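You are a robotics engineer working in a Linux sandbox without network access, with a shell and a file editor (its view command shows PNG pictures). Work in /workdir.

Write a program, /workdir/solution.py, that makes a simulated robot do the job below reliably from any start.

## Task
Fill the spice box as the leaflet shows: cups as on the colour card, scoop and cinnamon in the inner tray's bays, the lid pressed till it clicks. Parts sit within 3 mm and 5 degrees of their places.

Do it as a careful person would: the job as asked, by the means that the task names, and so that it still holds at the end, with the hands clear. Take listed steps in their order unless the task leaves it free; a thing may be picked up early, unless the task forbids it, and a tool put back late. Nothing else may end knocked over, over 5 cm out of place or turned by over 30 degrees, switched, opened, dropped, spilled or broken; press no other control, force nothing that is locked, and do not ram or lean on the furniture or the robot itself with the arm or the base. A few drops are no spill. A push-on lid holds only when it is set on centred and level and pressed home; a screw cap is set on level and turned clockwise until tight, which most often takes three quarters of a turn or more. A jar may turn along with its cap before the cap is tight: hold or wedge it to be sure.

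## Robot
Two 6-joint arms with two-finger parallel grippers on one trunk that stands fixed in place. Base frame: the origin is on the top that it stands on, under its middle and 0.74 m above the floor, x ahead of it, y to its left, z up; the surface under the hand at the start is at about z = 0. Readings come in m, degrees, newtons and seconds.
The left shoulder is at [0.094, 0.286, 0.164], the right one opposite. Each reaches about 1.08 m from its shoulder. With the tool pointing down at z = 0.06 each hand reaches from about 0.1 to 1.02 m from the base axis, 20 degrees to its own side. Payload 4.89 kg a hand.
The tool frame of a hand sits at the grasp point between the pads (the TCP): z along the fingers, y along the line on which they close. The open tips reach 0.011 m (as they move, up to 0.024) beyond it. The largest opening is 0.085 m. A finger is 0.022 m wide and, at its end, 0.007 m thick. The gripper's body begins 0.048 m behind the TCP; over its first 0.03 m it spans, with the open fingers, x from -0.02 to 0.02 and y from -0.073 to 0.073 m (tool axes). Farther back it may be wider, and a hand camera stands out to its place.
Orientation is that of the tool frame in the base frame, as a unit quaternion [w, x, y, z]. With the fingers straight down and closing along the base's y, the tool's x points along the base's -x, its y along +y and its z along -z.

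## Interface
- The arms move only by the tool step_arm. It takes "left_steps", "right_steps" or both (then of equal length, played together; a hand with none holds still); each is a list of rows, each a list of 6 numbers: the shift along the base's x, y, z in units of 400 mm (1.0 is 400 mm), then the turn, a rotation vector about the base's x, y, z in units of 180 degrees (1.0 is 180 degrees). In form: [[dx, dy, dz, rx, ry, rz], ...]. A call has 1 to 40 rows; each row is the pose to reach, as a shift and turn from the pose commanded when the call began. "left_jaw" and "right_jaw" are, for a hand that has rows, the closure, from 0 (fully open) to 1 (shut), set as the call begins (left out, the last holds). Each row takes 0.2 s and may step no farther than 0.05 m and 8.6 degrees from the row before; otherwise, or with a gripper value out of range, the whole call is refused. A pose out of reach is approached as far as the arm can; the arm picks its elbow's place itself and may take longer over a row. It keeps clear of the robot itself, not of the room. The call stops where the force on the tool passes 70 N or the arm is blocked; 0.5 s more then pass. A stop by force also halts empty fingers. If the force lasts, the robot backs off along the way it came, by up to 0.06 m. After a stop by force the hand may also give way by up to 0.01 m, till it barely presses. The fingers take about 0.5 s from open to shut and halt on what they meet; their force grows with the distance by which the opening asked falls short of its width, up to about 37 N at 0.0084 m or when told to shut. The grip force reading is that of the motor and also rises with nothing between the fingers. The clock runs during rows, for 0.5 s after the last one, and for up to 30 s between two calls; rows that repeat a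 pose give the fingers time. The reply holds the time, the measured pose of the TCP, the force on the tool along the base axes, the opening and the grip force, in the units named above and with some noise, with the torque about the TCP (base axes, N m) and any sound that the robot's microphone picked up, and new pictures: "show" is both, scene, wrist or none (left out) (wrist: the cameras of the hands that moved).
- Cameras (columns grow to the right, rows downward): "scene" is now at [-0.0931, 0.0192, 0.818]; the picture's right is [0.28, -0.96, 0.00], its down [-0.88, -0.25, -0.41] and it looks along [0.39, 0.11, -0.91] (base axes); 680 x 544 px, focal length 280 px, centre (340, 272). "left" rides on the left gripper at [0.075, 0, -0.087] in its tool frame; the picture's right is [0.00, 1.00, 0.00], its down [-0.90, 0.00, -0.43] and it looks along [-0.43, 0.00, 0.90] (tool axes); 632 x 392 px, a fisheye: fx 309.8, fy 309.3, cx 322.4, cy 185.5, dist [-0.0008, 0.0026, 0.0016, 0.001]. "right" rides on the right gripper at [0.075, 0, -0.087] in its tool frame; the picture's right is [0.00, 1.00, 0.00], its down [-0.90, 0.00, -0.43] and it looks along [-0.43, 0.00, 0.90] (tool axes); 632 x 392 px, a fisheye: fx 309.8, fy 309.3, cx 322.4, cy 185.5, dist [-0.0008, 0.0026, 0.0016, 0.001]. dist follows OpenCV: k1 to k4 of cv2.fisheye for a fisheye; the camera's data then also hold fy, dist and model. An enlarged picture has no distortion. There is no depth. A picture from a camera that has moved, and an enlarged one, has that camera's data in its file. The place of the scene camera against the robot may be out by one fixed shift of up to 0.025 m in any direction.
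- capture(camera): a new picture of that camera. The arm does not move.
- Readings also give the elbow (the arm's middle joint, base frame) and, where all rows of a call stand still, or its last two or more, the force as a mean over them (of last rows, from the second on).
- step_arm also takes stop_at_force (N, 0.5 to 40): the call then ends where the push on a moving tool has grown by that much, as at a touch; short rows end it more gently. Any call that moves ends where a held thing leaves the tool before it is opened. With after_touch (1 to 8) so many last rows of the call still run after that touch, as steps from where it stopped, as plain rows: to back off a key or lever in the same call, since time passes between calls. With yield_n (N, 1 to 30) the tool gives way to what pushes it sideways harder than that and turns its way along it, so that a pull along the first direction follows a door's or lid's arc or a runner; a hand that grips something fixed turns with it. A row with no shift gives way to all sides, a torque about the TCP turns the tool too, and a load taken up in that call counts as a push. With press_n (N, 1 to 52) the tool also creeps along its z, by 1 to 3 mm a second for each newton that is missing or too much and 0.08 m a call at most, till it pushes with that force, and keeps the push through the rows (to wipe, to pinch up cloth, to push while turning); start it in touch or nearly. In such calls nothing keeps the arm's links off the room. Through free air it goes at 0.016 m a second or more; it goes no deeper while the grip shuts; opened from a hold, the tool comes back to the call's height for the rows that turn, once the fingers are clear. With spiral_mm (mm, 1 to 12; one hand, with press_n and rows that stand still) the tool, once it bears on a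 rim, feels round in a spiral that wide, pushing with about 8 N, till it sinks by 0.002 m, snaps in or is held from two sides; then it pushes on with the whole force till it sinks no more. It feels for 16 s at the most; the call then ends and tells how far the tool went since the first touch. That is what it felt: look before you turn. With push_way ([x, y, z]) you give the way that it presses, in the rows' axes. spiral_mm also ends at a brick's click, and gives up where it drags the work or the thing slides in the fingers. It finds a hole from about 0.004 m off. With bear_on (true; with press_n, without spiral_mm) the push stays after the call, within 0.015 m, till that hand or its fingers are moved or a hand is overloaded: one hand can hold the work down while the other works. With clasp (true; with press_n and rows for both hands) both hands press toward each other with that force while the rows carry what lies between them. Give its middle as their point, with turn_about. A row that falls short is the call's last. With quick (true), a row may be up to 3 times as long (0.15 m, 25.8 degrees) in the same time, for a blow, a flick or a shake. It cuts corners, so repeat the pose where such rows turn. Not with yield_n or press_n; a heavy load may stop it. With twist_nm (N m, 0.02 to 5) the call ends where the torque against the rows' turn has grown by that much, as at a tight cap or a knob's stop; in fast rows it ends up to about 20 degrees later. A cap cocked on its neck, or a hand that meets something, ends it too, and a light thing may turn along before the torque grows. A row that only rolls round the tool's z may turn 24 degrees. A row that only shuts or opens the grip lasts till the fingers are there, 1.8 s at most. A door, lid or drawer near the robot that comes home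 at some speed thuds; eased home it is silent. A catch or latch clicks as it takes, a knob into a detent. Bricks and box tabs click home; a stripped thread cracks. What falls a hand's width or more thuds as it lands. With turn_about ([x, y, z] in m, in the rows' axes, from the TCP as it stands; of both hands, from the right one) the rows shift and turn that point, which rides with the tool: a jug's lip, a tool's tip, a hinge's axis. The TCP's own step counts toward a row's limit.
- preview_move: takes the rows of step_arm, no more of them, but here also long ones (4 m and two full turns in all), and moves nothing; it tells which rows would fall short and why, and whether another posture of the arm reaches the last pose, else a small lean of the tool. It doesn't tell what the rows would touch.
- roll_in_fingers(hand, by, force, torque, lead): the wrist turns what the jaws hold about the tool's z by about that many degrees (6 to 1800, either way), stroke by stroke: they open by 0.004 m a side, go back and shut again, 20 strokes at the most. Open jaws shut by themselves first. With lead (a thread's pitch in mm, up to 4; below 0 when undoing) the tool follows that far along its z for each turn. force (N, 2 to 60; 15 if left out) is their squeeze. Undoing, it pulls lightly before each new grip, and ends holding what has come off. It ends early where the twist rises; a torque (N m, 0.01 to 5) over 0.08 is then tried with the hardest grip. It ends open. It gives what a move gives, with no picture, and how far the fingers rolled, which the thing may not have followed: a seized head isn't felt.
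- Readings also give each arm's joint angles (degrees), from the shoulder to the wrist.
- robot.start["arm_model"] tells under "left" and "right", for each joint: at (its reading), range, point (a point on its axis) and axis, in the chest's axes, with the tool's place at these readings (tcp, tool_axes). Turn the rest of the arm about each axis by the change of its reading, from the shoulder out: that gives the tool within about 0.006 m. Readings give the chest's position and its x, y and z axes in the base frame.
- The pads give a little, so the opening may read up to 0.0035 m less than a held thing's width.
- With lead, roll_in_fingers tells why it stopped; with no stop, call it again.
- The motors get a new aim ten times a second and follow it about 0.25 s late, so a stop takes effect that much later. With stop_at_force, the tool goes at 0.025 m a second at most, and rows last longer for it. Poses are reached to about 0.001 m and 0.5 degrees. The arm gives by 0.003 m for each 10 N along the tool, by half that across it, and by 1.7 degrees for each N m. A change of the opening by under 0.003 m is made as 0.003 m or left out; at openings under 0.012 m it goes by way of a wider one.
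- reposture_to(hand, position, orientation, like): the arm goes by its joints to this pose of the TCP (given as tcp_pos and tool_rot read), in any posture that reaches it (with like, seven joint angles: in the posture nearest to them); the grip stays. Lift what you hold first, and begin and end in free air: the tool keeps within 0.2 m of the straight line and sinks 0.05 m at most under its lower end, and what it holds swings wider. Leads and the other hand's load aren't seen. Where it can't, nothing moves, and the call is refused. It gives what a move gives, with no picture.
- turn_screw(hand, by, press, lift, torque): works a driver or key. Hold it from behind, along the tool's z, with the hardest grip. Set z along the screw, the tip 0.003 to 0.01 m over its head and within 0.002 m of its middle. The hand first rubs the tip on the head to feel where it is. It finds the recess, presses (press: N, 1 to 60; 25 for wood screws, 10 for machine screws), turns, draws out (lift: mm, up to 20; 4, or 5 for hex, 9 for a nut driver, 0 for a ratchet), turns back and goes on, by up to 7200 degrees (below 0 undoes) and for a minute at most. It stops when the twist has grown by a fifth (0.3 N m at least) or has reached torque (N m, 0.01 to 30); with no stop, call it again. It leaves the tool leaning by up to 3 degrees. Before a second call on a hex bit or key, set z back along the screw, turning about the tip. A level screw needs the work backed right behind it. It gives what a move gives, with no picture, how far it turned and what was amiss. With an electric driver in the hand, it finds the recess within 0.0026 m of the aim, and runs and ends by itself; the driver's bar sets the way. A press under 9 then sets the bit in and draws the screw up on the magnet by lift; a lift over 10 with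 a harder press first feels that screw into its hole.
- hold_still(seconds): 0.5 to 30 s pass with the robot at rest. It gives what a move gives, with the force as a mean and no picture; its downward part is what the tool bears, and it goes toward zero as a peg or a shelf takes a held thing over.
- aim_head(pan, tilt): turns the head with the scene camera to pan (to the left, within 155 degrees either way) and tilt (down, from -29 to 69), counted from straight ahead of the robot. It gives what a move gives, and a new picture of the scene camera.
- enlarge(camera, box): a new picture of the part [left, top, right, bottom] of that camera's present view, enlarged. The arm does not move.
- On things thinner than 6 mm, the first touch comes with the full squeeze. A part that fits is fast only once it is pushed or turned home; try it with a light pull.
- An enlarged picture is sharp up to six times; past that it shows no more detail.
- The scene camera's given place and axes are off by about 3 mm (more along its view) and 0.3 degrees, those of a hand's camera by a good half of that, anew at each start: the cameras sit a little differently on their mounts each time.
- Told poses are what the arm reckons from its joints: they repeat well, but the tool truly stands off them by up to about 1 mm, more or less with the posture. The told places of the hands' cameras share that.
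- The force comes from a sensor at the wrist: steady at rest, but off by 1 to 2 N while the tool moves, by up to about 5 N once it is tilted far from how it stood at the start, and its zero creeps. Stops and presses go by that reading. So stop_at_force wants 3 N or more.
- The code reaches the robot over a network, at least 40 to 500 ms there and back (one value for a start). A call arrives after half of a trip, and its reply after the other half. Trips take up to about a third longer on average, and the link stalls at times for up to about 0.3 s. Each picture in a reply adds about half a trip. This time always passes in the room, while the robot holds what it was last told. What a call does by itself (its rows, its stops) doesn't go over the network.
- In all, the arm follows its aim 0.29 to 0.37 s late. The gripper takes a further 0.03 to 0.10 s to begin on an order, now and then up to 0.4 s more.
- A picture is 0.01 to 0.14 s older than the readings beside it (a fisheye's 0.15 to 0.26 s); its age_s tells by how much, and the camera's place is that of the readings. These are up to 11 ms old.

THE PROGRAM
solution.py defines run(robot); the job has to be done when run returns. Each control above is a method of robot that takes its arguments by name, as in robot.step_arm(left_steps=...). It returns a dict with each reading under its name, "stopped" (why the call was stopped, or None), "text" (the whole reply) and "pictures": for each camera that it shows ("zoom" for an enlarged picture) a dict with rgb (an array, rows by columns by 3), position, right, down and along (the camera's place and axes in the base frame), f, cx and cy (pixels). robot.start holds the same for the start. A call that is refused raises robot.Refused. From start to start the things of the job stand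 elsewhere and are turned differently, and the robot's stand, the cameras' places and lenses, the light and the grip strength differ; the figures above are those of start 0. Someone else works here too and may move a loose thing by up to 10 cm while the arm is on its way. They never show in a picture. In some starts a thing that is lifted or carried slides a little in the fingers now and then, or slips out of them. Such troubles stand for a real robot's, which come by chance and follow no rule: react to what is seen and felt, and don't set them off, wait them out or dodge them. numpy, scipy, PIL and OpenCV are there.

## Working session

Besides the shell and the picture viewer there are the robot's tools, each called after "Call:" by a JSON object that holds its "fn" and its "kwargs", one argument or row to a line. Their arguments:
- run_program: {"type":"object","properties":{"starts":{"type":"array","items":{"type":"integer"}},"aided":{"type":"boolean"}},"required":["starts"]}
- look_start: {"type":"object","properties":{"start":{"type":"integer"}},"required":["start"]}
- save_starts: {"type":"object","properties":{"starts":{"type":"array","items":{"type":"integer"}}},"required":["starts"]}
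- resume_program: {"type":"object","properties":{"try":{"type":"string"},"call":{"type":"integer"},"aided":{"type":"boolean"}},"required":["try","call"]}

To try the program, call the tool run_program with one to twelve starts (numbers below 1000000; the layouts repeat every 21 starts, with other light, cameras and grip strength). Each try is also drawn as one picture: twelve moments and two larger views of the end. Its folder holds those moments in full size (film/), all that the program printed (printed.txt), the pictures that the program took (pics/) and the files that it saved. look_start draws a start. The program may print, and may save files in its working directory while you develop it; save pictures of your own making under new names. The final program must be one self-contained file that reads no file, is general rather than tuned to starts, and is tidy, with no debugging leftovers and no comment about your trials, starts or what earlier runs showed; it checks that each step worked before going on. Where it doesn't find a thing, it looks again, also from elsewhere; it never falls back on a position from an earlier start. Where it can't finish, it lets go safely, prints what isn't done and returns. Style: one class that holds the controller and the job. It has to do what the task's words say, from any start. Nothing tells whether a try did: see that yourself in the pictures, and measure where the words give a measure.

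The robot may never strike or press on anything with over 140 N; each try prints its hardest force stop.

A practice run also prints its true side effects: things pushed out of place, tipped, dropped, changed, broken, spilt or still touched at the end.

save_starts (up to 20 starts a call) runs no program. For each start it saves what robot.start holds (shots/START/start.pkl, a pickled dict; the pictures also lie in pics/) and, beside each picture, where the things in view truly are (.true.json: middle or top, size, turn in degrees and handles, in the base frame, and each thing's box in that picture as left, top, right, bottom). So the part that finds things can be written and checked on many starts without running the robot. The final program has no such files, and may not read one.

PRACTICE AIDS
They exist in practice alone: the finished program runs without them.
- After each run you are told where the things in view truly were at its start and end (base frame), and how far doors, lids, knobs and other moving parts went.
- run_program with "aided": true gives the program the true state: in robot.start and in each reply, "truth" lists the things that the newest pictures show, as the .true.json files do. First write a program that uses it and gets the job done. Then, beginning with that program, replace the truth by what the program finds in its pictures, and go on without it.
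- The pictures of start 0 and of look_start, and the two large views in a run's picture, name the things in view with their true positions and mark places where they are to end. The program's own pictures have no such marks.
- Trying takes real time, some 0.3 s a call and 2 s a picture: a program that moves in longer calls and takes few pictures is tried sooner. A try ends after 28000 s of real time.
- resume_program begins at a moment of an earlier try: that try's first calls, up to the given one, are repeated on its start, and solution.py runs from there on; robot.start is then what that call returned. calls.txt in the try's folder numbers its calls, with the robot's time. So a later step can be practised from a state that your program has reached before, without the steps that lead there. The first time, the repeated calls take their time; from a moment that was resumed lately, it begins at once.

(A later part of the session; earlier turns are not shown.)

```bash
cd /workdir; sed -n 1,420p dev/sol.py
```

```text
"""Fills the spice box as its leaflet and colour card show, and presses the lid shut.

A pose is [x, y, z, yaw, pitch, roll] in metres and degrees, in the base frame.  A thing's pose is
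that of the middle of its foot, with x along its length.  A hand's pose is that of its TCP; its
angles are zero with the fingers straight down and the camera toward the robot, and its pitch is
called lean.
"""
import cv2
import numpy as np
from scipy import ndimage
from scipy.spatial.transform import Rotation

# The job, in the leaflet's order.  Each cup's bearing in the ring is that on the colour card.
CUPS = {"salt": None, "cardamom": -60, "chilli": -120, "turmeric": 180, "cumin": 120, "coriander": 60, "mustard": 0}
PARTS = [*CUPS, "tray", "cinnamon", "scoop", "lid"]
RING_RADIUS, BAY_OFFSET = 0.059, 0.0422
BOX_RADIUS, BOX_HEIGHT = 0.092, 0.074
SEAT = {"box": 0.0, "cup": 0.004, "tray": 0.042, "cinnamon": 0.045, "scoop": 0.045, "lid": 0.063}
SYMMETRY = {"tray": 180, "cinnamon": 180, "scoop": 360}

# The room that things take up, as upright cylinders: (place along the thing, radius, height).
BULK = {
    "box": [(0, 0.093, BOX_HEIGHT)],
    "cup": [(0, 0.028, 0.038)],
    "tray": [(0, 0.087, 0.008), (0, 0.0105, 0.027)],
    "cinnamon": [(x, 0.014, 0.019) for x in (-0.026, 0, 0.026)],
    "scoop": [(x, 0.014, 0.014) for x in (-0.0235, 0, 0.0235)],
    "lid": [(0, 0.097, 0.016), (0, 0.014, 0.040)],
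}

# Grips: the opening on the thing, the opening to come and go with, the opening asked for to hold,
# the fingertips' height over the thing's foot, the pads' bite, and for long things the hand's turn
# and place on them.  Cups stand too close in the box for anything but fingers spread inside them.
SPREAD = dict(width=0.030, free=0.008, hold=0.030, tips=0.0255, bite=0, cost=0)
GRIPS = {
    "cup": [SPREAD, dict(width=0.054, free=0.070, hold=0.047, tips=0.010, bite=0.012, cost=30)],
    "tray": [dict(width=0.021, free=0.033, hold=0.011, tips=0.011, bite=0.008, cost=0)],
    "cinnamon": [dict(width=0.020, free=0.029, hold=0.011, tips=0.0068, bite=0.004, turn=0, cost=0),
                 dict(width=0.072, free=0.084, hold=0.063, tips=0.0068, bite=0.004, turn=90, cost=20)],
    "scoop": [dict(width=0.012, free=0.023, hold=0.0, tips=0.0064, bite=0.003, turn=0, along=0.005, cost=0),
              dict(width=0.074, free=0.085, hold=0.065, tips=0.0064, bite=0.003, turn=90, cost=30)],
    "lid": [dict(width=0.028, free=0.042, hold=0.018, tips=0.021, bite=0.010, cost=0)],
}

# Colours against that of the table: log red/green, log green/blue, log green.
TINT = np.array([[1, 0, 0], [-1, 1, 1], [0, -1, 0]], np.float32)
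TINT_SCATTER = np.array([0.07, 0.10, 0.40])
COLOURS = {
    "box": (-0.29, -0.23, 0.45), "salt": (-0.28, -0.22, 0.75), "cardamom": (-0.42, 0.34, 0.15),
    "chilli": (0.74, -0.09, -0.65), "turmeric": (0.06, 1.06, 0.35), "cumin": (0.0, 0.11, -0.60),
    "coriander": (-0.13, 0.12, 0.25), "mustard": (-0.20, -0.23, -0.75), "tray": (0.18, 0.22, 0.30),
    "cinnamon": (0.20, 0.12, -0.15), "scoop": (-0.08, 0.10, 0.55), "lid": (-0.28, -0.23, 0.58),
}
CELL = 0.002
STANDING = np.array([0.01, 0.01, 0.0007, 10, 0.01, 0.01])
HANGING = np.array([0.005, 0.005, 0.003, 5, 4, 4])

# The robot.  A finger's back is FINGER_THICKNESS from its pad at FINGER_RISE over its tip.
HANDS = ("left", "right")
DOWN = np.diag([-1.0, 1.0, -1.0])
EYE, SIGHT = np.array([0.075, 0, -0.087]), np.array([-0.326, 0, 0.946])
OPEN = 0.085
FINGER_RISE = np.array([0, 0.006, 0.008, 0.016, 0.026, 0.033, 0.040, 0.055, 0.070])
FINGER_THICKNESS = np.array([0.007, 0.007, 0.012, 0.013, 0.014, 0.017, 0.024, 0.035, 0.045])
WRIST_NEAREST, WRIST_FARTHEST = 0.236, 0.86
CRUISE = 0.14
PARKED = {"left": np.array([-0.03, 0.91, 0.30, 70, 0, 0]), "right": np.array([0.40, -0.40, 0.30, 0, 0, 0])}
LOOKOUTS = [(0.20, -0.45), (0.42, -0.36), (0.40, -0.08), (0.15, -0.19),
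            (0.13, 0.17), (0.40, 0.15), (0.22, 0.38), (0.42, 0.45), (0.20, 0.60)]


class SpiceBoxFiller:
    def __init__(self, robot):
        self.robot = robot
        self.reply = robot.start
        self.base = {hand: np.array(robot.start["arm_model"][hand]["point"][0][:2]) for hand in HANDS}
        self.shapes = self.build_shapes()
        self.mount = {}
        self.places = {}
        self.hand = None
        self.load = None
        self.clicked = False
        self.tries = dict.fromkeys(PARTS, 0)

    # ------------------------------------------------------------------ the job

    def run(self):
        try:
            self.survey()
            while not self.clicked:
                name = next((part for part in PARTS if not self.in_place(part)), None)
                self.tries[name or "lid"] += 1
                if self.tries[name or "lid"] > 9:
                    raise RuntimeError(f"the {name or 'lid'} will not go to its place")
                if name:
                    self.transfer(name)
                else:
                    self.press_lid()
            print("The spice box is filled and its lid has clicked shut.")
        except (RuntimeError, self.robot.Refused) as trouble:
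            undone = [part for part in PARTS if part == "lid" or not self.in_place(part)]
            print(f"Stopped: {trouble}. Not done: {', '.join(undone)}.")
        self.withdraw()

    def withdraw(self):
        if self.load:
            self.set_aside()
        if self.hand:
            self.travel(self.hand, PARKED[self.hand])

    def goal(self, name):
        box = self.places["box"]
        goal = np.array([*box[:2], SEAT[self.kind(name)], 90, 0, 0])
        if CUPS.get(name) is not None:
            goal[:2] += RING_RADIUS * self.heading(CUPS[name])
        elif name in ("cinnamon", "scoop") and self.in_box("tray"):
            tray = self.places["tray"]
            goal[3] = -90 + self.wrap(tray[3] - 90, 180)
            goal[:2] = tray[:2] + BAY_OFFSET * self.heading(goal[3] + (90 if name == "cinnamon" else -90))
        return goal

    def in_box(self, name):
        return (name in self.places and "box" in self.places
                and np.hypot(*(self.places[name] - self.places["box"])[:2]) < BOX_RADIUS)

    def covered(self, name):
        covers = {"cup": ("tray", "lid"), "lid": (), "box": ("lid",)}.get(self.kind(name), ("lid",))
        return self.in_box(name) and any(self.in_box(cover) for cover in covers)

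    def in_place(self, name):
        if not self.in_box(name):
            return False
        miss = self.places[name] - self.goal(name)
        turned = abs(self.wrap(miss[3], SYMMETRY[name])) if name in SYMMETRY else 0
        shift, turn = (0.005, 0) if name == "lid" else (0.002, 2.5) if self.tries[name] < 5 else (0.0026, 4.0)
        return self.covered(name) or (np.hypot(*miss[:2]) <= shift and turned <= turn)

    def transfer(self, name):
        """Moves a part to its place, or else to a spot from which it can be taken there."""
        spot, way = None, self.choose(self.ways(name, self.places[name], self.goal(name), True))
        if way is None:
            spot, way = self.stopover(name)
        hand, grip, take, leave = way
        if not (self.pick(name, grip, take) and self.place(leave, spot)):
            self.locate(name)
        elif spot is None:
            self.inspect()

    def pick(self, name, grip, take):
        hand, planned = self.hand, self.places[name]
        top = planned[2] + BULK[self.kind(name)][-1][2]
        if not self.travel(hand, self.raised(take, max(top + 0.012, 0.048) + self.tip(grip["free"])), opening=grip["free"]):
            return False
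        seen = self.sight(name)
        if seen is None:
            return False
        take = self.carried(take, planned, seen)
        self.places[name] = seen
        if self.lower(take) < 0.002:
            self.set_opening(grip["hold"])
            gripped = self.sight(name)
            if (gripped is not None and np.hypot(*(gripped - seen)[:2]) < 0.004
                    and abs(self.reply[hand + "_gripper_width"] - grip["width"]) < 0.005):
                self.load = dict(name=name, grip=grip, hand=self.pose(hand), thing=gripped)
                return True
            self.set_opening(grip["free"])
        return False

    def place(self, leave, spot):
        """Carries the load to its place, or to a spot on the table, and lets it go there."""
        hand, name = self.hand, self.load["name"]
        for _ in range(3):
            target = self.target(name, leave, spot)
            if not self.carry(self.carried(self.load["hand"], self.load["thing"], target)):
                break
            view = self.picture()
            if not self.check_load(view):
                break
            if spot is None and name not in ("tray", "lid"):
                box = self.measure(view, "box", self.places["box"])
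                if box is None:
                    self.set_aside()
                    self.locate("box")
                    return False
                self.note("box", box)
            target = self.target(name, leave, spot)
            if self.set_down(target):
                return True
        self.set_aside()
        return False

    def target(self, name, leave, spot):
        """Where the load is to stand, turned so that the hand's yaw comes nearest to the planned one."""
        target = self.goal(name) if spot is None else spot.copy()
        yaw = self.load["thing"][3] + leave[3] - self.load["hand"][3]
        target[3] = yaw + self.wrap(target[3] - yaw, SYMMETRY[name]) if name in SYMMETRY else yaw
        return target

    def carry(self, leave):
        """Takes the load over the hand's pose leave, no higher than the things on the way require."""
        hand, start = self.hand, self.pose(self.hand)
        height = BOX_HEIGHT + 0.016 + self.load["hand"][2] - self.load["thing"][2]
        lifted = start + [0, 0, np.clip(height - start[2], 0, 0.012), 0, 0, 0]
        above = np.r_[leave[:2], height, leave[3:]]
        return self.move(hand, [lifted], 0.006) and self.move(hand, self.arch(hand, lifted, above, height), 0.028)

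    def check_load(self, view):
        """Measures how the load sits in the fingers; tells whether it is still there."""
        hand, load = self.pose(self.hand), self.load
        expected = self.carried(load["thing"], load["hand"], hand)
        seen, agreement = self.fit(view, load["name"], expected, STANDING)
        if agreement >= 0.5:
            load.update(hand=hand, thing=seen)
        return agreement >= 0.5

    def set_down(self, target):
        hand, load = self.hand, self.load
        leave = self.carried(load["hand"], load["thing"], target)
        self.move(hand, [np.r_[leave[:2], self.pose(hand)[2] - 0.006, leave[3:]]], 0.004)
        if self.lower(leave - [0, 0, 0.0005, 0, 0, 0]) > 0.007:
            return False
        self.places[load["name"]] = target
        self.let_go()
        return True

    def let_go(self):
        self.set_opening(self.load["grip"]["free"])
        self.load = None
        self.move(self.hand, [self.raised(self.pose(self.hand), CRUISE)], 0.02)

    def set_aside(self):
        """Puts the load down on the nearest free spot of the table."""
        hand, load = self.hand, self.load
        here = self.carried(load["thing"], load["hand"], self.pose(hand)) * [1, 1, 0, 1, 0, 0]
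        for spot in self.free_spots(load["name"], here)[:12]:
            leave = self.carried(load["hand"], load["thing"], spot)
            if self.in_reach(hand, leave) and self.can_visit(hand, leave) and self.carry(leave) and self.set_down(spot):
                return
        self.lower(self.pose(hand) * [1, 1, 0, 1, 1, 1])
        self.places[load["name"]] = here
        self.let_go()

    def press_lid(self):
        """Presses on the knob with the shut fingers, harder each time, till the lid clicks."""
        hand, lid = self.hand, self.places["lid"]
        knob = np.array([*lid[:2], SEAT["lid"] + BULK["lid"][1][2] + self.tip(0), self.pose(hand)[3], 0, 0])
        self.travel(hand, knob + [0, 0, 0.02, 0, 0, 0], opening=0)
        early = self.lower(knob - [0, 0, 0.004, 0, 0, 0]) - 0.004
        if self.reply["stopped"] and early < 0.004:
            for force in (25, 38, 52):
                if not self.clicked:
                    self.step(hand, [[0] * 6] * 10, press_n=force)
        self.move(hand, [self.raised(self.pose(hand), CRUISE + 0.03)], 0.02)
        if not self.clicked:
            self.locate("lid")
            self.transfer("lid")

    # ------------------------------------------------------------------ planning

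    def grasp(self, grip, thing, yaw, lean):
        slant = np.radians(lean)
        height = grip["tips"] + grip["bite"] * np.cos(slant) + 0.011 * abs(np.sin(slant))
        touch = np.r_[thing[:2] + grip.get("along", 0) * self.heading(thing[3]), thing[2] + height, yaw, lean, 0]
        return self.backed(touch, self.tip(min(grip["width"], grip["free"])) - grip["bite"])

    def hand_points(self, pose, opening):
        reach = self.tip(opening)
        corners = np.vstack([
            np.c_[np.where(FINGER_RISE < 0.03, 0.0115, 0.0135), opening / 2 + FINGER_THICKNESS, reach - FINGER_RISE],
            [[0.0115, opening / 2, reach], [0.02, opening / 2 + 0.014, reach - 0.039], [0.02, 0.073, -0.048],
             [0.02, 0.04, -0.048], [0.04, 0.03, -0.08], [0.045, 0.045, -0.15]]])
        points = np.vstack([corners * [x, y, 1] for x in (-1, 0, 1) for y in (-1, 1)]
                           + [EYE + [x, y, 0.015] for x in (-0.015, 0.025) for y in (-0.025, 0.025)])
        return points @ (self.axes(pose) @ DOWN).T + pose[:3]

    def cylinders(self, names):
        """The robot's posts and the named things as rows of x, y, radius and top."""
        rows = [[*base, 0.08, 0.25] for base in self.base.values()] + [[0, 0, 0.06, 1.0]]
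        for name in names:
            pose = self.places[name]
            rows += [[*pose[:2] + along * self.heading(pose[3]), radius, pose[2] + height]
                     for along, radius, height in BULK[self.kind(name)]]
        return np.array(rows)

    def awkwardness(self, hand, pose, opening, obstacles):
        """Grows as the hand nears other things or leans; infinite where it cannot go."""
        if not self.in_reach(hand, pose):
            return np.inf
        points = self.hand_points(pose, opening)
        beside = np.linalg.norm(points[:, None, :2] - obstacles[:, :2], axis=2) - obstacles[:, 2]
        gaps = np.maximum(beside, points[:, 2:] - obstacles[:, 3]).min(0)
        wall = np.abs(np.linalg.norm(points[:, :2] - self.places["box"][:2], axis=1) - BOX_RADIUS) - 0.001
        gaps = np.r_[gaps, np.maximum(wall, points[:, 2] - BOX_HEIGHT).min() - 0.002]
        if gaps.min() < 0.001:
            return np.inf
        out = pose[:2] - self.base[hand]
        askew = abs(self.wrap(pose[3] - self.bearing(out)))
        cramped = np.interp(np.hypot(*out), [0.20, 0.26], [0.4, 0.03])
        return 30 * np.exp(-gaps / 0.006).sum() + 0.5 * pose[4] + cramped * askew

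    def ways(self, name, start, end, into_box):
        """Ways to bring a thing from start to end, best first, as (hand, grip, take, leave)."""
        obstacles = self.cylinders([other for other in self.places if other not in (name, "box")])
        found = []
        for hand, other in (HANDS, HANDS[::-1]):
            if start[2] == 0 and np.hypot(*(start[:2] - self.base[other])) < 0.3:
                continue
            for grip in GRIPS[self.kind(name)]:
                if name in CUPS and into_box and grip is not SPREAD:
                    continue
                opening = max(grip["free"], grip["width"])
                yaws = start[3] + grip["turn"] + np.array([0, 180]) if "turn" in grip else np.arange(-180, 180, 15)
                turns = end[3] - start[3] + np.arange(0, 360, SYMMETRY[name]) if name in SYMMETRY else np.arange(0, 360, 15)
                for lean in [0] if grip is SPREAD else range(0, 41, 5):
                    leave_costs = {}
                    for yaw in yaws:
                        take = self.unwound(hand, self.grasp(grip, start, yaw, lean))
                        cost = self.awkwardness(hand, take, opening, obstacles) + grip["cost"] + 40 * (hand != self.hand)
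                        for turn in turns if cost < np.inf else ():
                            key = round(yaw + turn) % 360
                            if key not in leave_costs:
                                leave = self.unwound(hand, self.grasp(grip, end, yaw + turn, lean))
                                leave_costs[key] = leave, self.awkwardness(hand, leave, opening, obstacles)
                            leave, more = leave_costs[key]
                            if more < np.inf:
                                found.append((cost + more + 0.03 * abs(leave[3] - take[3]), (hand, grip, take, leave)))
        return [way for _, way in sorted(found, key=lambda entry: entry[0])]

    def choose(self, ways, previews=24):
        """The first of the ways that the arm can really go."""
        refused = set()
        for hand, grip, take, leave in ways:
            if len(refused) >= previews:
                break
            if (hand, *take) in refused or (hand, *leave) in refused:
                continue
            self.use(hand)
            if not self.can_visit(hand, take):
                refused.add((hand, *take))
            elif not self.can_visit(hand, take, leave):
                refused.add((hand, *leave))
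            else:
                return hand, grip, take, leave
        return None

    def free_spots(self, name, near):
        """Poses on the open table that leave room round the thing, nearest first."""
        obstacles = self.cylinders([other for other in self.places if other != name])
        size = max(abs(along) + radius for along, radius, _ in BULK[self.kind(name)])
        spots = np.mgrid[0.08:0.47 - size:0.02, -0.44:0.62:0.02].reshape(2, -1).T
        room = np.linalg.norm(spots[:, None] - obstacles[:, :2], axis=2) - obstacles[:, 2] - size
        spots = spots[(room.min(1) > 0.025) & (room[:, :2].min(1) > 0.18 - size)]
        return [np.array([*spot, 0, near[3], 0, 0]) for spot in sorted(spots, key=lambda spot: np.hypot(*(spot - near[:2])))]

    def stopover(self, name):
        """A spot on the table from which the part can go to its place, and a way to bring it there."""
        start, chances = self.places[name], 8
        for spot in self.free_spots(name, start):
            spot[3] += 45 * (chances % 3 - 1) * (name in SYMMETRY)
            if np.hypot(*(spot - start)[:2]) > 0.03 and self.ways(name, spot, self.goal(name), True):
                way = self.choose(self.ways(name, start, spot, False))
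                if way is not None:
                    return spot, way
                chances -= 1
                if not chances:
                    break
        raise RuntimeError(f"no hand can get at the {name}")

    # ------------------------------------------------------------------ looking

    def survey(self, near=None):
        """Looks over the table, first from high up and then from closer, till every thing is found."""
        points = LOOKOUTS if near is None else sorted(LOOKOUTS, key=lambda point: np.hypot(*(point - near[:2])))
        for distance, shift in ((0.38, (0, 0)), (0.27, (-0.06, 0.06)), (0.27, (0.07, -0.07))):
            for point in points:
                missing = [name for name in COLOURS if name not in self.places]
                if not missing:
                    return
                view = self.look(HANDS[point[1] < 0], np.array([*np.add(point, shift), 0]), distance)
                for name in missing if view else ():
                    self.find(view, name)
        missing = [name for name in COLOURS if name not in self.places]
        if missing:
            raise RuntimeError(f"the {' and the '.join(missing)} cannot be found")

    def locate(self, name):
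        """Finds a thing anew: where it was last, and failing that anywhere."""
        last = self.places[name]
        hand = self.hand if self.in_box(name) else HANDS[int(last[1] < 0)]
        contents = self.contents() if name == "box" else []
        del self.places[name]
        view = self.look(hand, last[:3] + [0, 0, 0.03], 0.25)
        if not (view and self.find(view, name)):
            self.survey(last)
        for part in contents:
            self.places[part][:2] += self.places["box"][:2] - last[:2]

    def contents(self):
        return [part for part in PARTS if self.in_box(part)]

    def note(self, name, pose):
        for part in self.contents() if name == "box" else ():
            self.places[part][:2] += pose[:2] - self.places["box"][:2]
        self.places[name] = pose

    def sight(self, name):
        """The part's pose as seen from where the hand is, or None.  Behind the box's wall it goes by the box."""
        view = self.picture()
        seen = self.measure(view, name, self.places[name])
        if seen is None and self.in_box(name) and self.measure(view, "box", self.places["box"]) is not None:
            return self.places[name]
        return seen

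    def inspect(self):
        """Measures the box and all that shows in it."""
        names = [name for name in ["box", *self.contents()] if not self.covered(name)]
        view = self.look_into_box()
        for name in names:
            seen = self.measure(view, name, self.places[name]) if view else None
            if seen is None:
```

```bash
cd /workdir; sed -n 420,845p dev/sol.py
```

```text
            if seen is None:
                self.locate(name)
            else:
                self.note(name, seen)

    def calibrate(self):
        """Finds how the camera truly sits on the hand, from the box's rim seen from three sides."""
        hand = self.hand
        for _ in range(3):
            box = self.places["box"]
            facing = self.bearing(box[:2] - self.base[hand])
            views = [self.look_into_box(facing + turn + np.array([0, -20, 20, -40, 40])) for turn in (-100, 100, 0)]
            views = [view for view in views if view]
            start = np.r_[np.zeros(6), box[:2]]
            state, slack = start.copy(), np.array([0.002, 0.002, 0.004] + [0.003] * 3 + [0.05] * 2)
            for reach in (0.009, 0.005, 0.002, 0.0015) if len(views) > 1 else ():
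                terms = []
                for view in views:
                    view = self.remounted(view, state[:6])
                    points, planes, misses, strength = self.trace(view, "box", np.r_[state[6:], box[2:]], reach)
                    swing = np.cross(planes, points - view["position"])
                    terms.append(np.c_[-planes @ view["tool"], swing @ view["tool"], planes[:, :2], misses, strength])
                terms = np.vstack(terms)
                state += self.solve(terms[:, :8], terms[:, 8], terms[:, 9], state - start, slack, reach)
            box = np.r_[state[6:], box[2:]]
            fits = [self.measure(self.remounted(view, state[:6]), "box", box) for view in views]
            if len(views) > 1 and all(seen is not None and np.abs(seen - box)[:2].max() < 0.0015 for seen in fits):
                self.mount[hand] = state[:6]
                self.note("box", box)
                return
            self.locate("box")
        raise RuntimeError("the box cannot be measured")

    def look_into_box(self, yaws=None):
        view = self.look(self.hand, self.places["box"][:3] + [0, 0, BOX_HEIGHT], 0.23, yaws)
        return view and self.closer(view, "box", self.places["box"])

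    def look(self, hand, point, distance, yaws=None):
        """A picture with the point in the free part of the hand camera's view, or None."""
        self.change_to(hand)
        facing, posts, poses = self.bearing(point[:2] - self.base[hand]), self.cylinders([]), []
        for lean in (10, 19, 27, 35, 43):
            for yaw in facing + np.arange(-90, 91, 30) if yaws is None else yaws:
                pose = np.array([0, 0, 0, yaw, lean, 0.0])
                pose[:3] = point - self.axes(pose) @ DOWN @ (EYE + distance * SIGHT)
                room = np.linalg.norm(self.hand_points(pose, OPEN)[:, None, :2] - posts[:, :2], axis=2) - posts[:, 2]
                if self.in_reach(hand, pose) and room.min() > 0.03:
                    poses.append((abs(lean - 19) + 0.1 * abs(yaw - (facing if yaws is None else yaws[0])), pose))
        for _, pose in sorted(poses, key=lambda entry: entry[0])[:14]:
            if self.can_visit(hand, pose):
                self.move(hand, [self.raised(self.pose(hand), CRUISE)], 0.02)
                self.travel(hand, pose, opening=OPEN)
                return self.picture()
        return None

    def picture(self):
        view = self.view_of(self.robot.capture(camera=self.hand)["pictures"][self.hand])
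        grid = self.plane(view["position"], 0.3, 0, 0.005)
        tints = self.sample(view, grid)[self.visible(view, grid)] @ TINT
        warm = tints[(tints[:, 0] > 0.12) & (tints[:, 0] < 0.5)]
        view["wood"] = np.median(warm if len(warm) else tints, 0)
        return view

    def closer(self, view, name, pose):
        """An enlarged picture of the thing."""
        pixels = self.project(view, self.outline(view, name, pose)[0])
        size = view["log"].shape[1::-1]
        half = min(0.55 * np.ptp(pixels, axis=0).max() + 12, min(size) / 2)
        middle = np.clip((pixels.min(0) + pixels.max(0)) / 2, half, np.subtract(size, half))
        box = [int(edge) for edge in (*(middle - half), *(middle + half))]
        return self.view_of(self.robot.enlarge(camera=self.hand, box=box)["pictures"]["zoom"]) | {"wood": view["wood"]}

    def view_of(self, picture):
        pose = self.pose(self.hand)
        view = dict(picture, log=np.log(picture["rgb"].astype(np.float32) + 12),
                    axes=np.array([picture["right"], picture["down"], picture["along"]]).T,
                    tcp=pose[:3], tool=self.axes(pose) @ DOWN, opening=self.reply[self.hand + "_gripper_width"])
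        return self.remounted(view, self.mount.get(self.hand, np.zeros(6)))

    @staticmethod
    def remounted(view, mount):
        return dict(view, position=view["position"] + view["tool"] @ mount[:3],
                    axes=Rotation.from_rotvec(view["tool"] @ mount[3:]).as_matrix() @ view["axes"])

    # ------------------------------------------------------------------ reading pictures

    def build_shapes(self):
        """For each thing: the mix of log colours that falls across its edges, the edges, and a patch of its colour.

        An edge is cut across at many points.  Each cut has five corners: x, y, z and the edge's normal.
        """
        def cuts(points, normals, profile):
            out, z = np.array(profile + profile[-1:] * (5 - len(profile))).T
            return np.array([np.c_[point + out[:, None] * normal, z, [normal] * 5] for point, normal in zip(points, normals)])

        def circle(radius, *heights, side=1, count=48, x=0.0, gap=0):
            out = self.heading(np.linspace(gap, 360 - gap, 2 * count + 1)[1::2])
            return cuts(out * radius + [x, 0], out * side, [(0, z) for z in heights])

        def lines(x, y, length, apart, normal, profile, side=1):
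            marks = np.linspace(-0.5, 0.5, max(3, int(length / 0.004)))[:, None] * length * self.heading(normal + 90)
            return np.vstack([cuts(marks + [x, y] + out * apart / 2, [out * side] * len(marks), profile)
                              for out in self.heading(np.array([normal, normal + 180]))])

        spice = [circle(radius, 0.034, count=16) for radius in (0.008, 0.016)]
        bays = [lines(0, y, length - 0.009, apart + side * 0.0036, normal, [(0, 0.008)], side)
                for y in (-BAY_OFFSET, BAY_OFFSET) for side in (-1, 1)
                for length, apart, normal in ((0.087, 0.037, 90), (0.037, 0.087, 0))]
        sticks = [(0.0094, 0.0026), (0.010, 0.005), (0.0094, 0.0074), (0.0042, 0.0165), (0.003, 0.0177)]
        shapes = {
            "box": ((-1, 0, 1), [circle(0.0918, BOX_HEIGHT, count=120)], [circle(0.088, BOX_HEIGHT)]),
            "cup": ((0, 0, 0.8), [circle(0.0277, 0.038), circle(0.0259, 0.038, side=-1)], spice),
            "salt": ((0, 0, 1.2), [circle(0.0275, 0.038), circle(0.0257, 0.038, 0.024, side=-1)], spice),
            "tray": ((1, 0, -0.5), [circle(0.0877, 0.010, count=72), circle(0.0825, 0.010, side=-1, count=72), *bays],
                     [circle(0.085, 0.010)]),
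            "cinnamon": ((1.6, -1.6, 0), [lines(0, 0, 0.066, 0, 90, sticks),
                                          lines(0, 0, 0.012, 0.072, 0, [(0, 0.003), (0, 0.010)]),
                                          lines(0, 0, 0.005, 0.003, 0, [(0, 0.0185)], side=-1)],
                         [lines(0, 0, 0.055, 0.006, 90, [(0, 0.015)])]),
            "scoop": ((-0.5, 1.3, 0), [lines(0.0135, 0, 0.040, 0.011, 90, [(0, 0.011), (0, 0.006)]),
                                       circle(0.0135, 0.014, count=16, x=-0.0235, gap=40),
                                       circle(0.0113, 0.014, side=-1, count=16, x=-0.0235)],
                      [lines(0.0135, 0, 0.032, 0.004, 90, [(0, 0.012)])]),
            "lid": ((-0.6, 0, 1.2), [circle(0.0945, 0.016, count=90), circle(0.0704, 0.016, side=-1, count=72)],
                    [circle(0.083, 0.016)]),
        }
        shapes = {key: dict(mix=np.float32(mix), edges=np.vstack(edges), patch=np.vstack(patch)[:, 0, :3])
                  for key, (mix, edges, patch) in shapes.items()}
        rough = dict.fromkeys(CUPS, circle(0.0262, 0.038))
        rough["scoop"] = shapes["scoop"]["edges"][:-16]
        return {name: dict(shape := shapes.get(name, shapes["cup"]), rough=rough.get(name, shape["edges"])[:, 1]) for name in COLOURS}

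    @staticmethod
    def plane(centre, half, height, cell):
        marks = np.arange(-half, half, cell)
        return np.stack(np.broadcast_arrays(centre[0] + marks[:, None], centre[1] + marks, height), -1)

    @staticmethod
    def project(view, points):
        x, y, z = np.moveaxis((points - view["position"]) @ view["axes"], -1, 0)
        if view.get("model") == "fisheye":
            off = np.hypot(x, y) + 1e-9
            angle = np.arctan2(off, z)
            scale = angle * np.polyval([*view["dist"][::-1], 1], angle ** 2) / off
        else:
            scale = 1 / np.maximum(z, 1e-3)
        return np.stack([view["cx"] + view["f"] * x * scale, view["cy"] + view.get("fy", view["f"]) * y * scale], -1)

    def sample(self, view, points):
        pixels = (self.project(view, points) - 0.5).astype(np.float32)
        return cv2.remap(view["log"], pixels[..., 0], pixels[..., 1], cv2.INTER_LINEAR, borderMode=cv2.BORDER_REPLICATE)

    def visible(self, view, points):
        """Which points lie in the picture and not behind the box's wall or the hand's own fingers."""
        middle = np.array(view["log"].shape[1::-1]) / 2
        rays = points - view["position"]
        seen = (np.abs(self.project(view, points) - middle) < middle - 3).all(-1)
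        seen &= rays @ view["axes"][:, 2] > 0.55 * np.linalg.norm(rays, axis=-1)
        if "box" in self.places:
            level = points + rays * np.maximum(BOX_HEIGHT - 0.004 - points[..., 2:], 0) / rays[..., 2:]
            seen &= np.equal(*(np.linalg.norm(at[..., :2] - self.places["box"][:2], axis=-1) < 0.089 for at in (points, level)))
        eye, rays = (view["position"] - view["tcp"]) @ view["tool"], rays @ view["tool"]
        for x in (0.013, 0, -0.013):
            share = (x - eye[0]) / np.minimum(rays[..., 0], -1e-6)
            beside = np.abs(eye[1] + share * rays[..., 1]) - view["opening"] / 2
            rise = self.tip(view["opening"]) - eye[2] - share * rays[..., 2]
            finger = (rise > -0.002) & (beside > -0.003) & (beside < np.interp(rise, FINGER_RISE, FINGER_THICKNESS) + 0.003)
            seen &= ~((share < 1) & (finger | (rise > 0.052)))
        return seen

    def unlikeness(self, view, name, colours):
        return np.linalg.norm((colours @ TINT - view["wood"] - COLOURS[name]) / TINT_SCATTER, axis=-1)

    def colour_miss(self, view, name, pose):
        points = self.shapes[name]["patch"] @ self.axes(pose).T + pose[:3]
        colours = self.sample(view, points[None])[0][self.visible(view, points)]
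        return np.median(self.unlikeness(view, name, colours)) if len(colours) else np.inf

    def candidates(self, view, name, floor):
        """Likely poses of a thing at the height floor: where its colour ends along its outline."""
        edges = self.shapes[name]["rough"]
        grid = self.plane(view["position"], 0.85 * view["position"][2], floor + np.median(edges[:, 2]), CELL / 2)
        unlike = self.unlikeness(view, name, cv2.GaussianBlur(self.sample(view, grid), (0, 0), 1.2)[::2, ::2])
        grid = grid[::2, ::2]
        seen = self.visible(view, grid).astype(np.float32)
        slopes = np.float32(np.gradient(unlike))
        slopes *= seen / (np.hypot(*slopes) + 0.25)
        size = int(np.hypot(*edges[:, :2].T).max() / CELL) + 4
        best, yaws = np.full(seen.shape, -1.0), np.zeros(seen.shape)
        for yaw in range(0, SYMMETRY.get(name, 1), 6):
            turn = self.axes([0, 0, 0, yaw, 0, 0])[:2, :2]
            blobs = np.exp(-(np.arange(-size, size + 1) - (edges[:, :2] @ turn.T / CELL)[..., None]) ** 2 / 1.5)
            stencil = np.float32([(blobs[:, 0].T * normal) @ blobs[:, 1] for normal in turn @ edges[:, 3:].T])
            weight = np.hypot(*stencil)
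            across, along, shown = (cv2.filter2D(image, -1, kernel, borderType=cv2.BORDER_CONSTANT)
                                    for image, kernel in zip((*slopes, seen), (*stencil, weight)))
            score = (across + along) / np.maximum(shown, 0.7 * weight.sum())
            yaws[score > best] = yaw
            best = np.maximum(best, score)
        peaks = sorted(zip(*np.nonzero((best == ndimage.maximum_filter(best, 21)) & (best > 0.28))), key=lambda peak: -best[peak])
        return [np.array([*grid[peak][:2], floor, yaws[peak], 0, 0]) for peak in peaks[:5]]

    def find(self, view, name):
        """Searches a picture for a thing, and notes its place once an enlarged picture bears it out."""
        seat = SEAT[self.kind(name)]
        for floor in (0, seat) if seat > 0.01 and "box" in self.places else (0,):
            for guess in self.candidates(view, name, floor):
                inside = "box" in self.places and np.hypot(*(guess - self.places["box"])[:2]) < BOX_RADIUS
                guess[2] = seat * inside
                guess, agreement = self.fit(view, name, guess, STANDING)
                guess[2] = seat * inside
                if agreement > 0.4 and self.colour_miss(view, name, guess) < (5 if name == "tray" else 2.5):
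                    close = self.closer(view, name, guess)
                    pose = self.measure(close, name, guess, 0.65)
                    if pose is not None and self.colour_miss(close, name, pose) < 2:
                        self.places[name] = pose
                        return True
        return False

    def measure(self, view, name, guess, needed=0.5):
        """The pose of a thing that stands near the guess, or None if it is not there."""
        pose, agreement = self.fit(view, name, guess, STANDING)
        return np.r_[pose[:2], guess[2], pose[3], 0, 0] if agreement >= needed else None

    def outline(self, view, name, pose):
        """The thing's edge points as the camera sees them, their normals, and its upward axis."""
        edges, turn = self.shapes[name]["edges"], self.axes(pose)
        rays = edges[..., :3] - (view["position"] - pose[:3]) @ turn
        outermost = edges[np.arange(len(edges)), ((rays[..., :2] * edges[..., 3:]).sum(-1) / rays[..., 2]).argmin(1)]
        return outermost[:, :3] @ turn.T + pose[:3], outermost[:, 3:] @ turn[:, :2].T, turn[:, 2]

    def trace(self, view, name, pose, reach):
        """Finds the edge in the picture near each visible point of the outline.

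        Gives the points, the planes through camera and edge, the points' distances from them and the edges' strength.
        """
        points, normals, up = self.outline(view, name, pose)
        steps = np.arange(-reach - 0.002, reach + 0.0021, 0.0002)
        along = np.cross(normals, up)
        probes = points[:, None] + steps[:, None] * normals[:, None]
        profile = np.mean([self.sample(view, probes + aside * along[:, None]) for aside in (-0.001, 0, 0.001)], 0)
        fall = -5 * ndimage.gaussian_filter1d(profile @ self.shapes[name]["mix"], 2.5, order=1)
        fall *= ((fall > np.roll(fall, 1, 1)) & (fall >= np.roll(fall, -1, 1)) & (fall > 0)
                 & (np.abs(steps) <= reach) & self.visible(view, probes))
        found = np.arange(len(points)), (fall * np.exp(-(steps / reach) ** 2)).argmax(1)
        planes = np.cross(probes[found] - view["position"], along)
        planes /= np.linalg.norm(planes, axis=1, keepdims=True)
        misses = (planes * (points - view["position"])).sum(1)
        seen = self.visible(view, points)
        return points[seen], planes[seen], misses[seen], fall[found][seen]

    @staticmethod
    def solve(slopes, misses, strength, drift, slack, reach):
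        """A robust least squares step; slack tells how far each unknown is likely to drift from its guess."""
        step = np.zeros(len(slack))
        for _ in range(5):
            weights = np.clip(strength / 0.2, 0, 1) / (1 + ((misses + slopes @ step) / (0.7 * reach)) ** 2) ** 2 * 1e6
            step = -np.linalg.solve((slopes.T * weights) @ slopes + np.diag(slack ** -2.0),
                                    (slopes.T * weights) @ misses + drift / slack ** 2)
        return step

    def fit(self, view, name, guess, slack):
        """Draws the thing's outline onto its edges; gives the pose and the share of the outline that agrees."""
        pose = np.array(guess, float)
        for reach in (0.007, 0.004, 0.002, 0.0015):
            points, planes, misses, strength = self.trace(view, name, pose, reach)
            hinges = np.radians([[0, 0, 1], [*self.heading(pose[3] + 90), 0], self.axes(pose)[:, 0]])
            slopes = np.c_[planes, np.cross(points - pose[:3], planes) @ hinges.T]
            step = self.solve(slopes, misses, strength, pose - guess, slack, reach)
            pose += step
        tolerance = 0.0006 + 0.6 * np.linalg.norm(pose[:3] - view["position"]) / view["f"]
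        agrees = (np.abs(misses + slopes @ step) < tolerance) & (strength > 0.04)
        return pose, agrees.sum() / max(len(agrees), 0.3 * len(self.shapes[name]["edges"]))

    # ------------------------------------------------------------------ moving

    def pose(self, hand):
        w, *vector = self.reply[hand + "_tool_rot"]
        turn = Rotation.from_matrix(Rotation.from_quat([*vector, w]).as_matrix() @ DOWN)
        return self.unwound(hand, np.r_[self.reply[hand + "_tcp_pos"], turn.as_euler("ZYX", degrees=True)])

    def wrist(self, hand, pose):
        """Where the wrist stands, seen from above and from the arm's base."""
        return self.backed(pose, 0.242)[:2] - self.base[hand]

    def arm_bearing(self, hand, pose):
        wrist = self.wrist(hand, pose)
        aside = np.degrees(np.arcsin(min(1, 0.134 / np.hypot(*wrist))))
        return self.bearing(wrist) + (aside if hand == "left" else -aside)

    def unwound(self, hand, pose):
        """The same pose, with the yaw counted as the last joint has to turn for it."""
        bearing = self.arm_bearing(hand, pose)
        return np.r_[pose[:3], bearing + self.wrap(pose[3] - bearing), pose[4:]]

    def in_reach(self, hand, pose):
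        return (WRIST_NEAREST < np.hypot(*self.wrist(hand, pose)) < WRIST_FARTHEST
                and abs(self.wrap(pose[3] - self.arm_bearing(hand, pose))) < 160)

    def arch(self, hand, start, end, height=CRUISE):
        """Stations up from start, across and down to end; a wide swing goes round the front of the base."""
        start, top = (self.unwound(hand, self.raised(pose, height)) for pose in (start, end))
        first, last = (self.bearing(self.wrist(hand, pose)) for pose in (start, top))
        middle = (start + top) / 2
        middle[:2] += 0.3 * self.heading((first + last) / 2) - self.wrist(hand, middle)
        return [start, middle, top, end] if abs(last - first) > 110 else [start, top, end]

    def route(self, hand, stations, pace, turn=8.0):
        """Evenly paced poses through the stations that keep the wrist away from the arm's base."""
        stations, poses = [self.unwound(hand, station) for station in stations], []
        for start, end in zip(stations, stations[1:]):
            line = np.linspace(start, end, 31)
            wrists = np.array([self.wrist(hand, pose) for pose in line])
            radii = np.hypot(*wrists.T)
            least = np.minimum(0.28, np.min([radii[i] + 0.4 * np.hypot(*(wrists - wrists[i]).T) for i in (0, -1)], 0))
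            line[:, :2] += wrists * np.maximum(0, least / radii - 1)[:, None]
            moves = np.diff(line, axis=0)
            effort = np.r_[0, np.cumsum(np.maximum(np.linalg.norm(moves[:, :3], axis=1) / pace,
                                                   np.linalg.norm(moves[:, 3:], axis=1) / turn) + 1e-9)]
            marks = np.linspace(0, effort[-1], int(effort[-1] + 1.99))[1:]
            poses += list(np.transpose([np.interp(marks, effort, column) for column in line.T]))
        return poses

    def rows(self, hand, poses):
        now = self.pose(hand)
        return [[*(pose[:3] - now[:3]) / 0.4, *Rotation.from_matrix(self.axes(pose) @ self.axes(now).T).as_rotvec() / np.pi]
                for pose in poses]

    def can_visit(self, hand, *ends):
        stations = [self.pose(hand)]
        for end in ends:
            stations += self.arch(hand, stations[-1], end)
        rows = self.rows(hand, self.route(hand, stations, 0.12, 35) + stations[-1:])
        try:
            return "every row is in reach" in self.robot.preview_move(**{hand + "_steps": rows})["text"]
        except self.robot.Refused:
            return False

    def step(self, hand, rows, opening=None, **options):
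        if opening is not None:
            options[hand + "_jaw"] = float(np.clip(1 - opening / OPEN, 0, 1))
        self.reply = self.robot.step_arm(**{hand + "_steps": rows}, **options)
        self.clicked |= "snap" in str(self.reply.get("heard"))
        return not self.reply["stopped"]

    def move(self, hand, stations, pace=0.04, **options):
        """Goes through the stations; tells whether the hand got to the last one."""
        poses = self.route(hand, [self.pose(hand), *stations], pace)
        if not poses and "opening" in options:
            poses = stations[-1:]
        for first in range(0, len(poses), 38):
            part = poses[first:first + 38]
            if (not self.step(hand, self.rows(hand, part + part[-1:]), **options)
                    or np.linalg.norm(self.pose(hand)[:3] - part[-1][:3]) > 0.005):
                return False
        return True

    def travel(self, hand, end, **options):
        return self.move(hand, self.arch(hand, self.pose(hand), end), **options)

    def lower(self, end):
        """Goes down gently till end or a touch; gives the height that is left."""
        near = end + [0, 0, np.clip(self.pose(self.hand)[2] - end[2], 0, 0.008), 0, 0, 0]
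        if self.move(self.hand, [near], 0.005, stop_at_force=4):
            drop = (end[2] - self.pose(self.hand)[2]) / 0.4
            self.step(self.hand, [[0, 0, share * drop, 0, 0, 0] for share in (0.25, 0.5, 0.75, 1, 1)], stop_at_force=4)
        return self.pose(self.hand)[2] - end[2]

    def set_opening(self, opening):
        self.step(self.hand, [[0] * 6] * 4, opening)

    def change_to(self, hand):
        if self.hand != hand:
            other = HANDS[hand == "left"]
            self.travel(other, PARKED[other])
            self.hand = hand

    def use(self, hand):
        self.change_to(hand)
        if hand not in self.mount:
            self.calibrate()
            self.change_to(hand)

    # ------------------------------------------------------------------ geometry

    @staticmethod
    def kind(name):
        return "cup" if name in CUPS else name

    @staticmethod
    def tip(opening):
        """How far the fingertips reach beyond the TCP."""
        return np.interp(opening, [0.021, 0.035, 0.047, 0.059, OPEN], [0.0243, 0.0232, 0.0215, 0.0193, 0.011])

    @staticmethod
    def heading(angle):
        return np.stack([np.cos(np.radians(angle)), np.sin(np.radians(angle))], -1)

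    @staticmethod
    def bearing(vector):
        return np.degrees(np.arctan2(vector[1], vector[0]))

    @staticmethod
    def wrap(angle, period=360):
        return (angle + period / 2) % period - period / 2

    @staticmethod
    def axes(pose):
        return Rotation.from_euler("ZYX", pose[3:], degrees=True).as_matrix()

    def backed(self, pose, distance):
        return np.r_[pose[:3] + distance * self.axes(pose)[:, 2], pose[3:]]

    def raised(self, pose, height):
        """The pose drawn back along the fingers till it is at least that high."""
        return self.backed(pose, max(0, height - pose[2]) / self.axes(pose)[2, 2])

    def carried(self, pose, start, end):
        """Where the pose gets to if it is fixed to something that goes from start to end."""
        turn = self.axes(end) @ self.axes(start).T
        angles = Rotation.from_matrix(turn @ self.axes(pose)).as_euler("ZYX", degrees=True)
        return np.r_[end[:3] + turn @ (pose[:3] - start[:3]), angles]


def run(robot):
    SpiceBoxFiller(robot).run()
```

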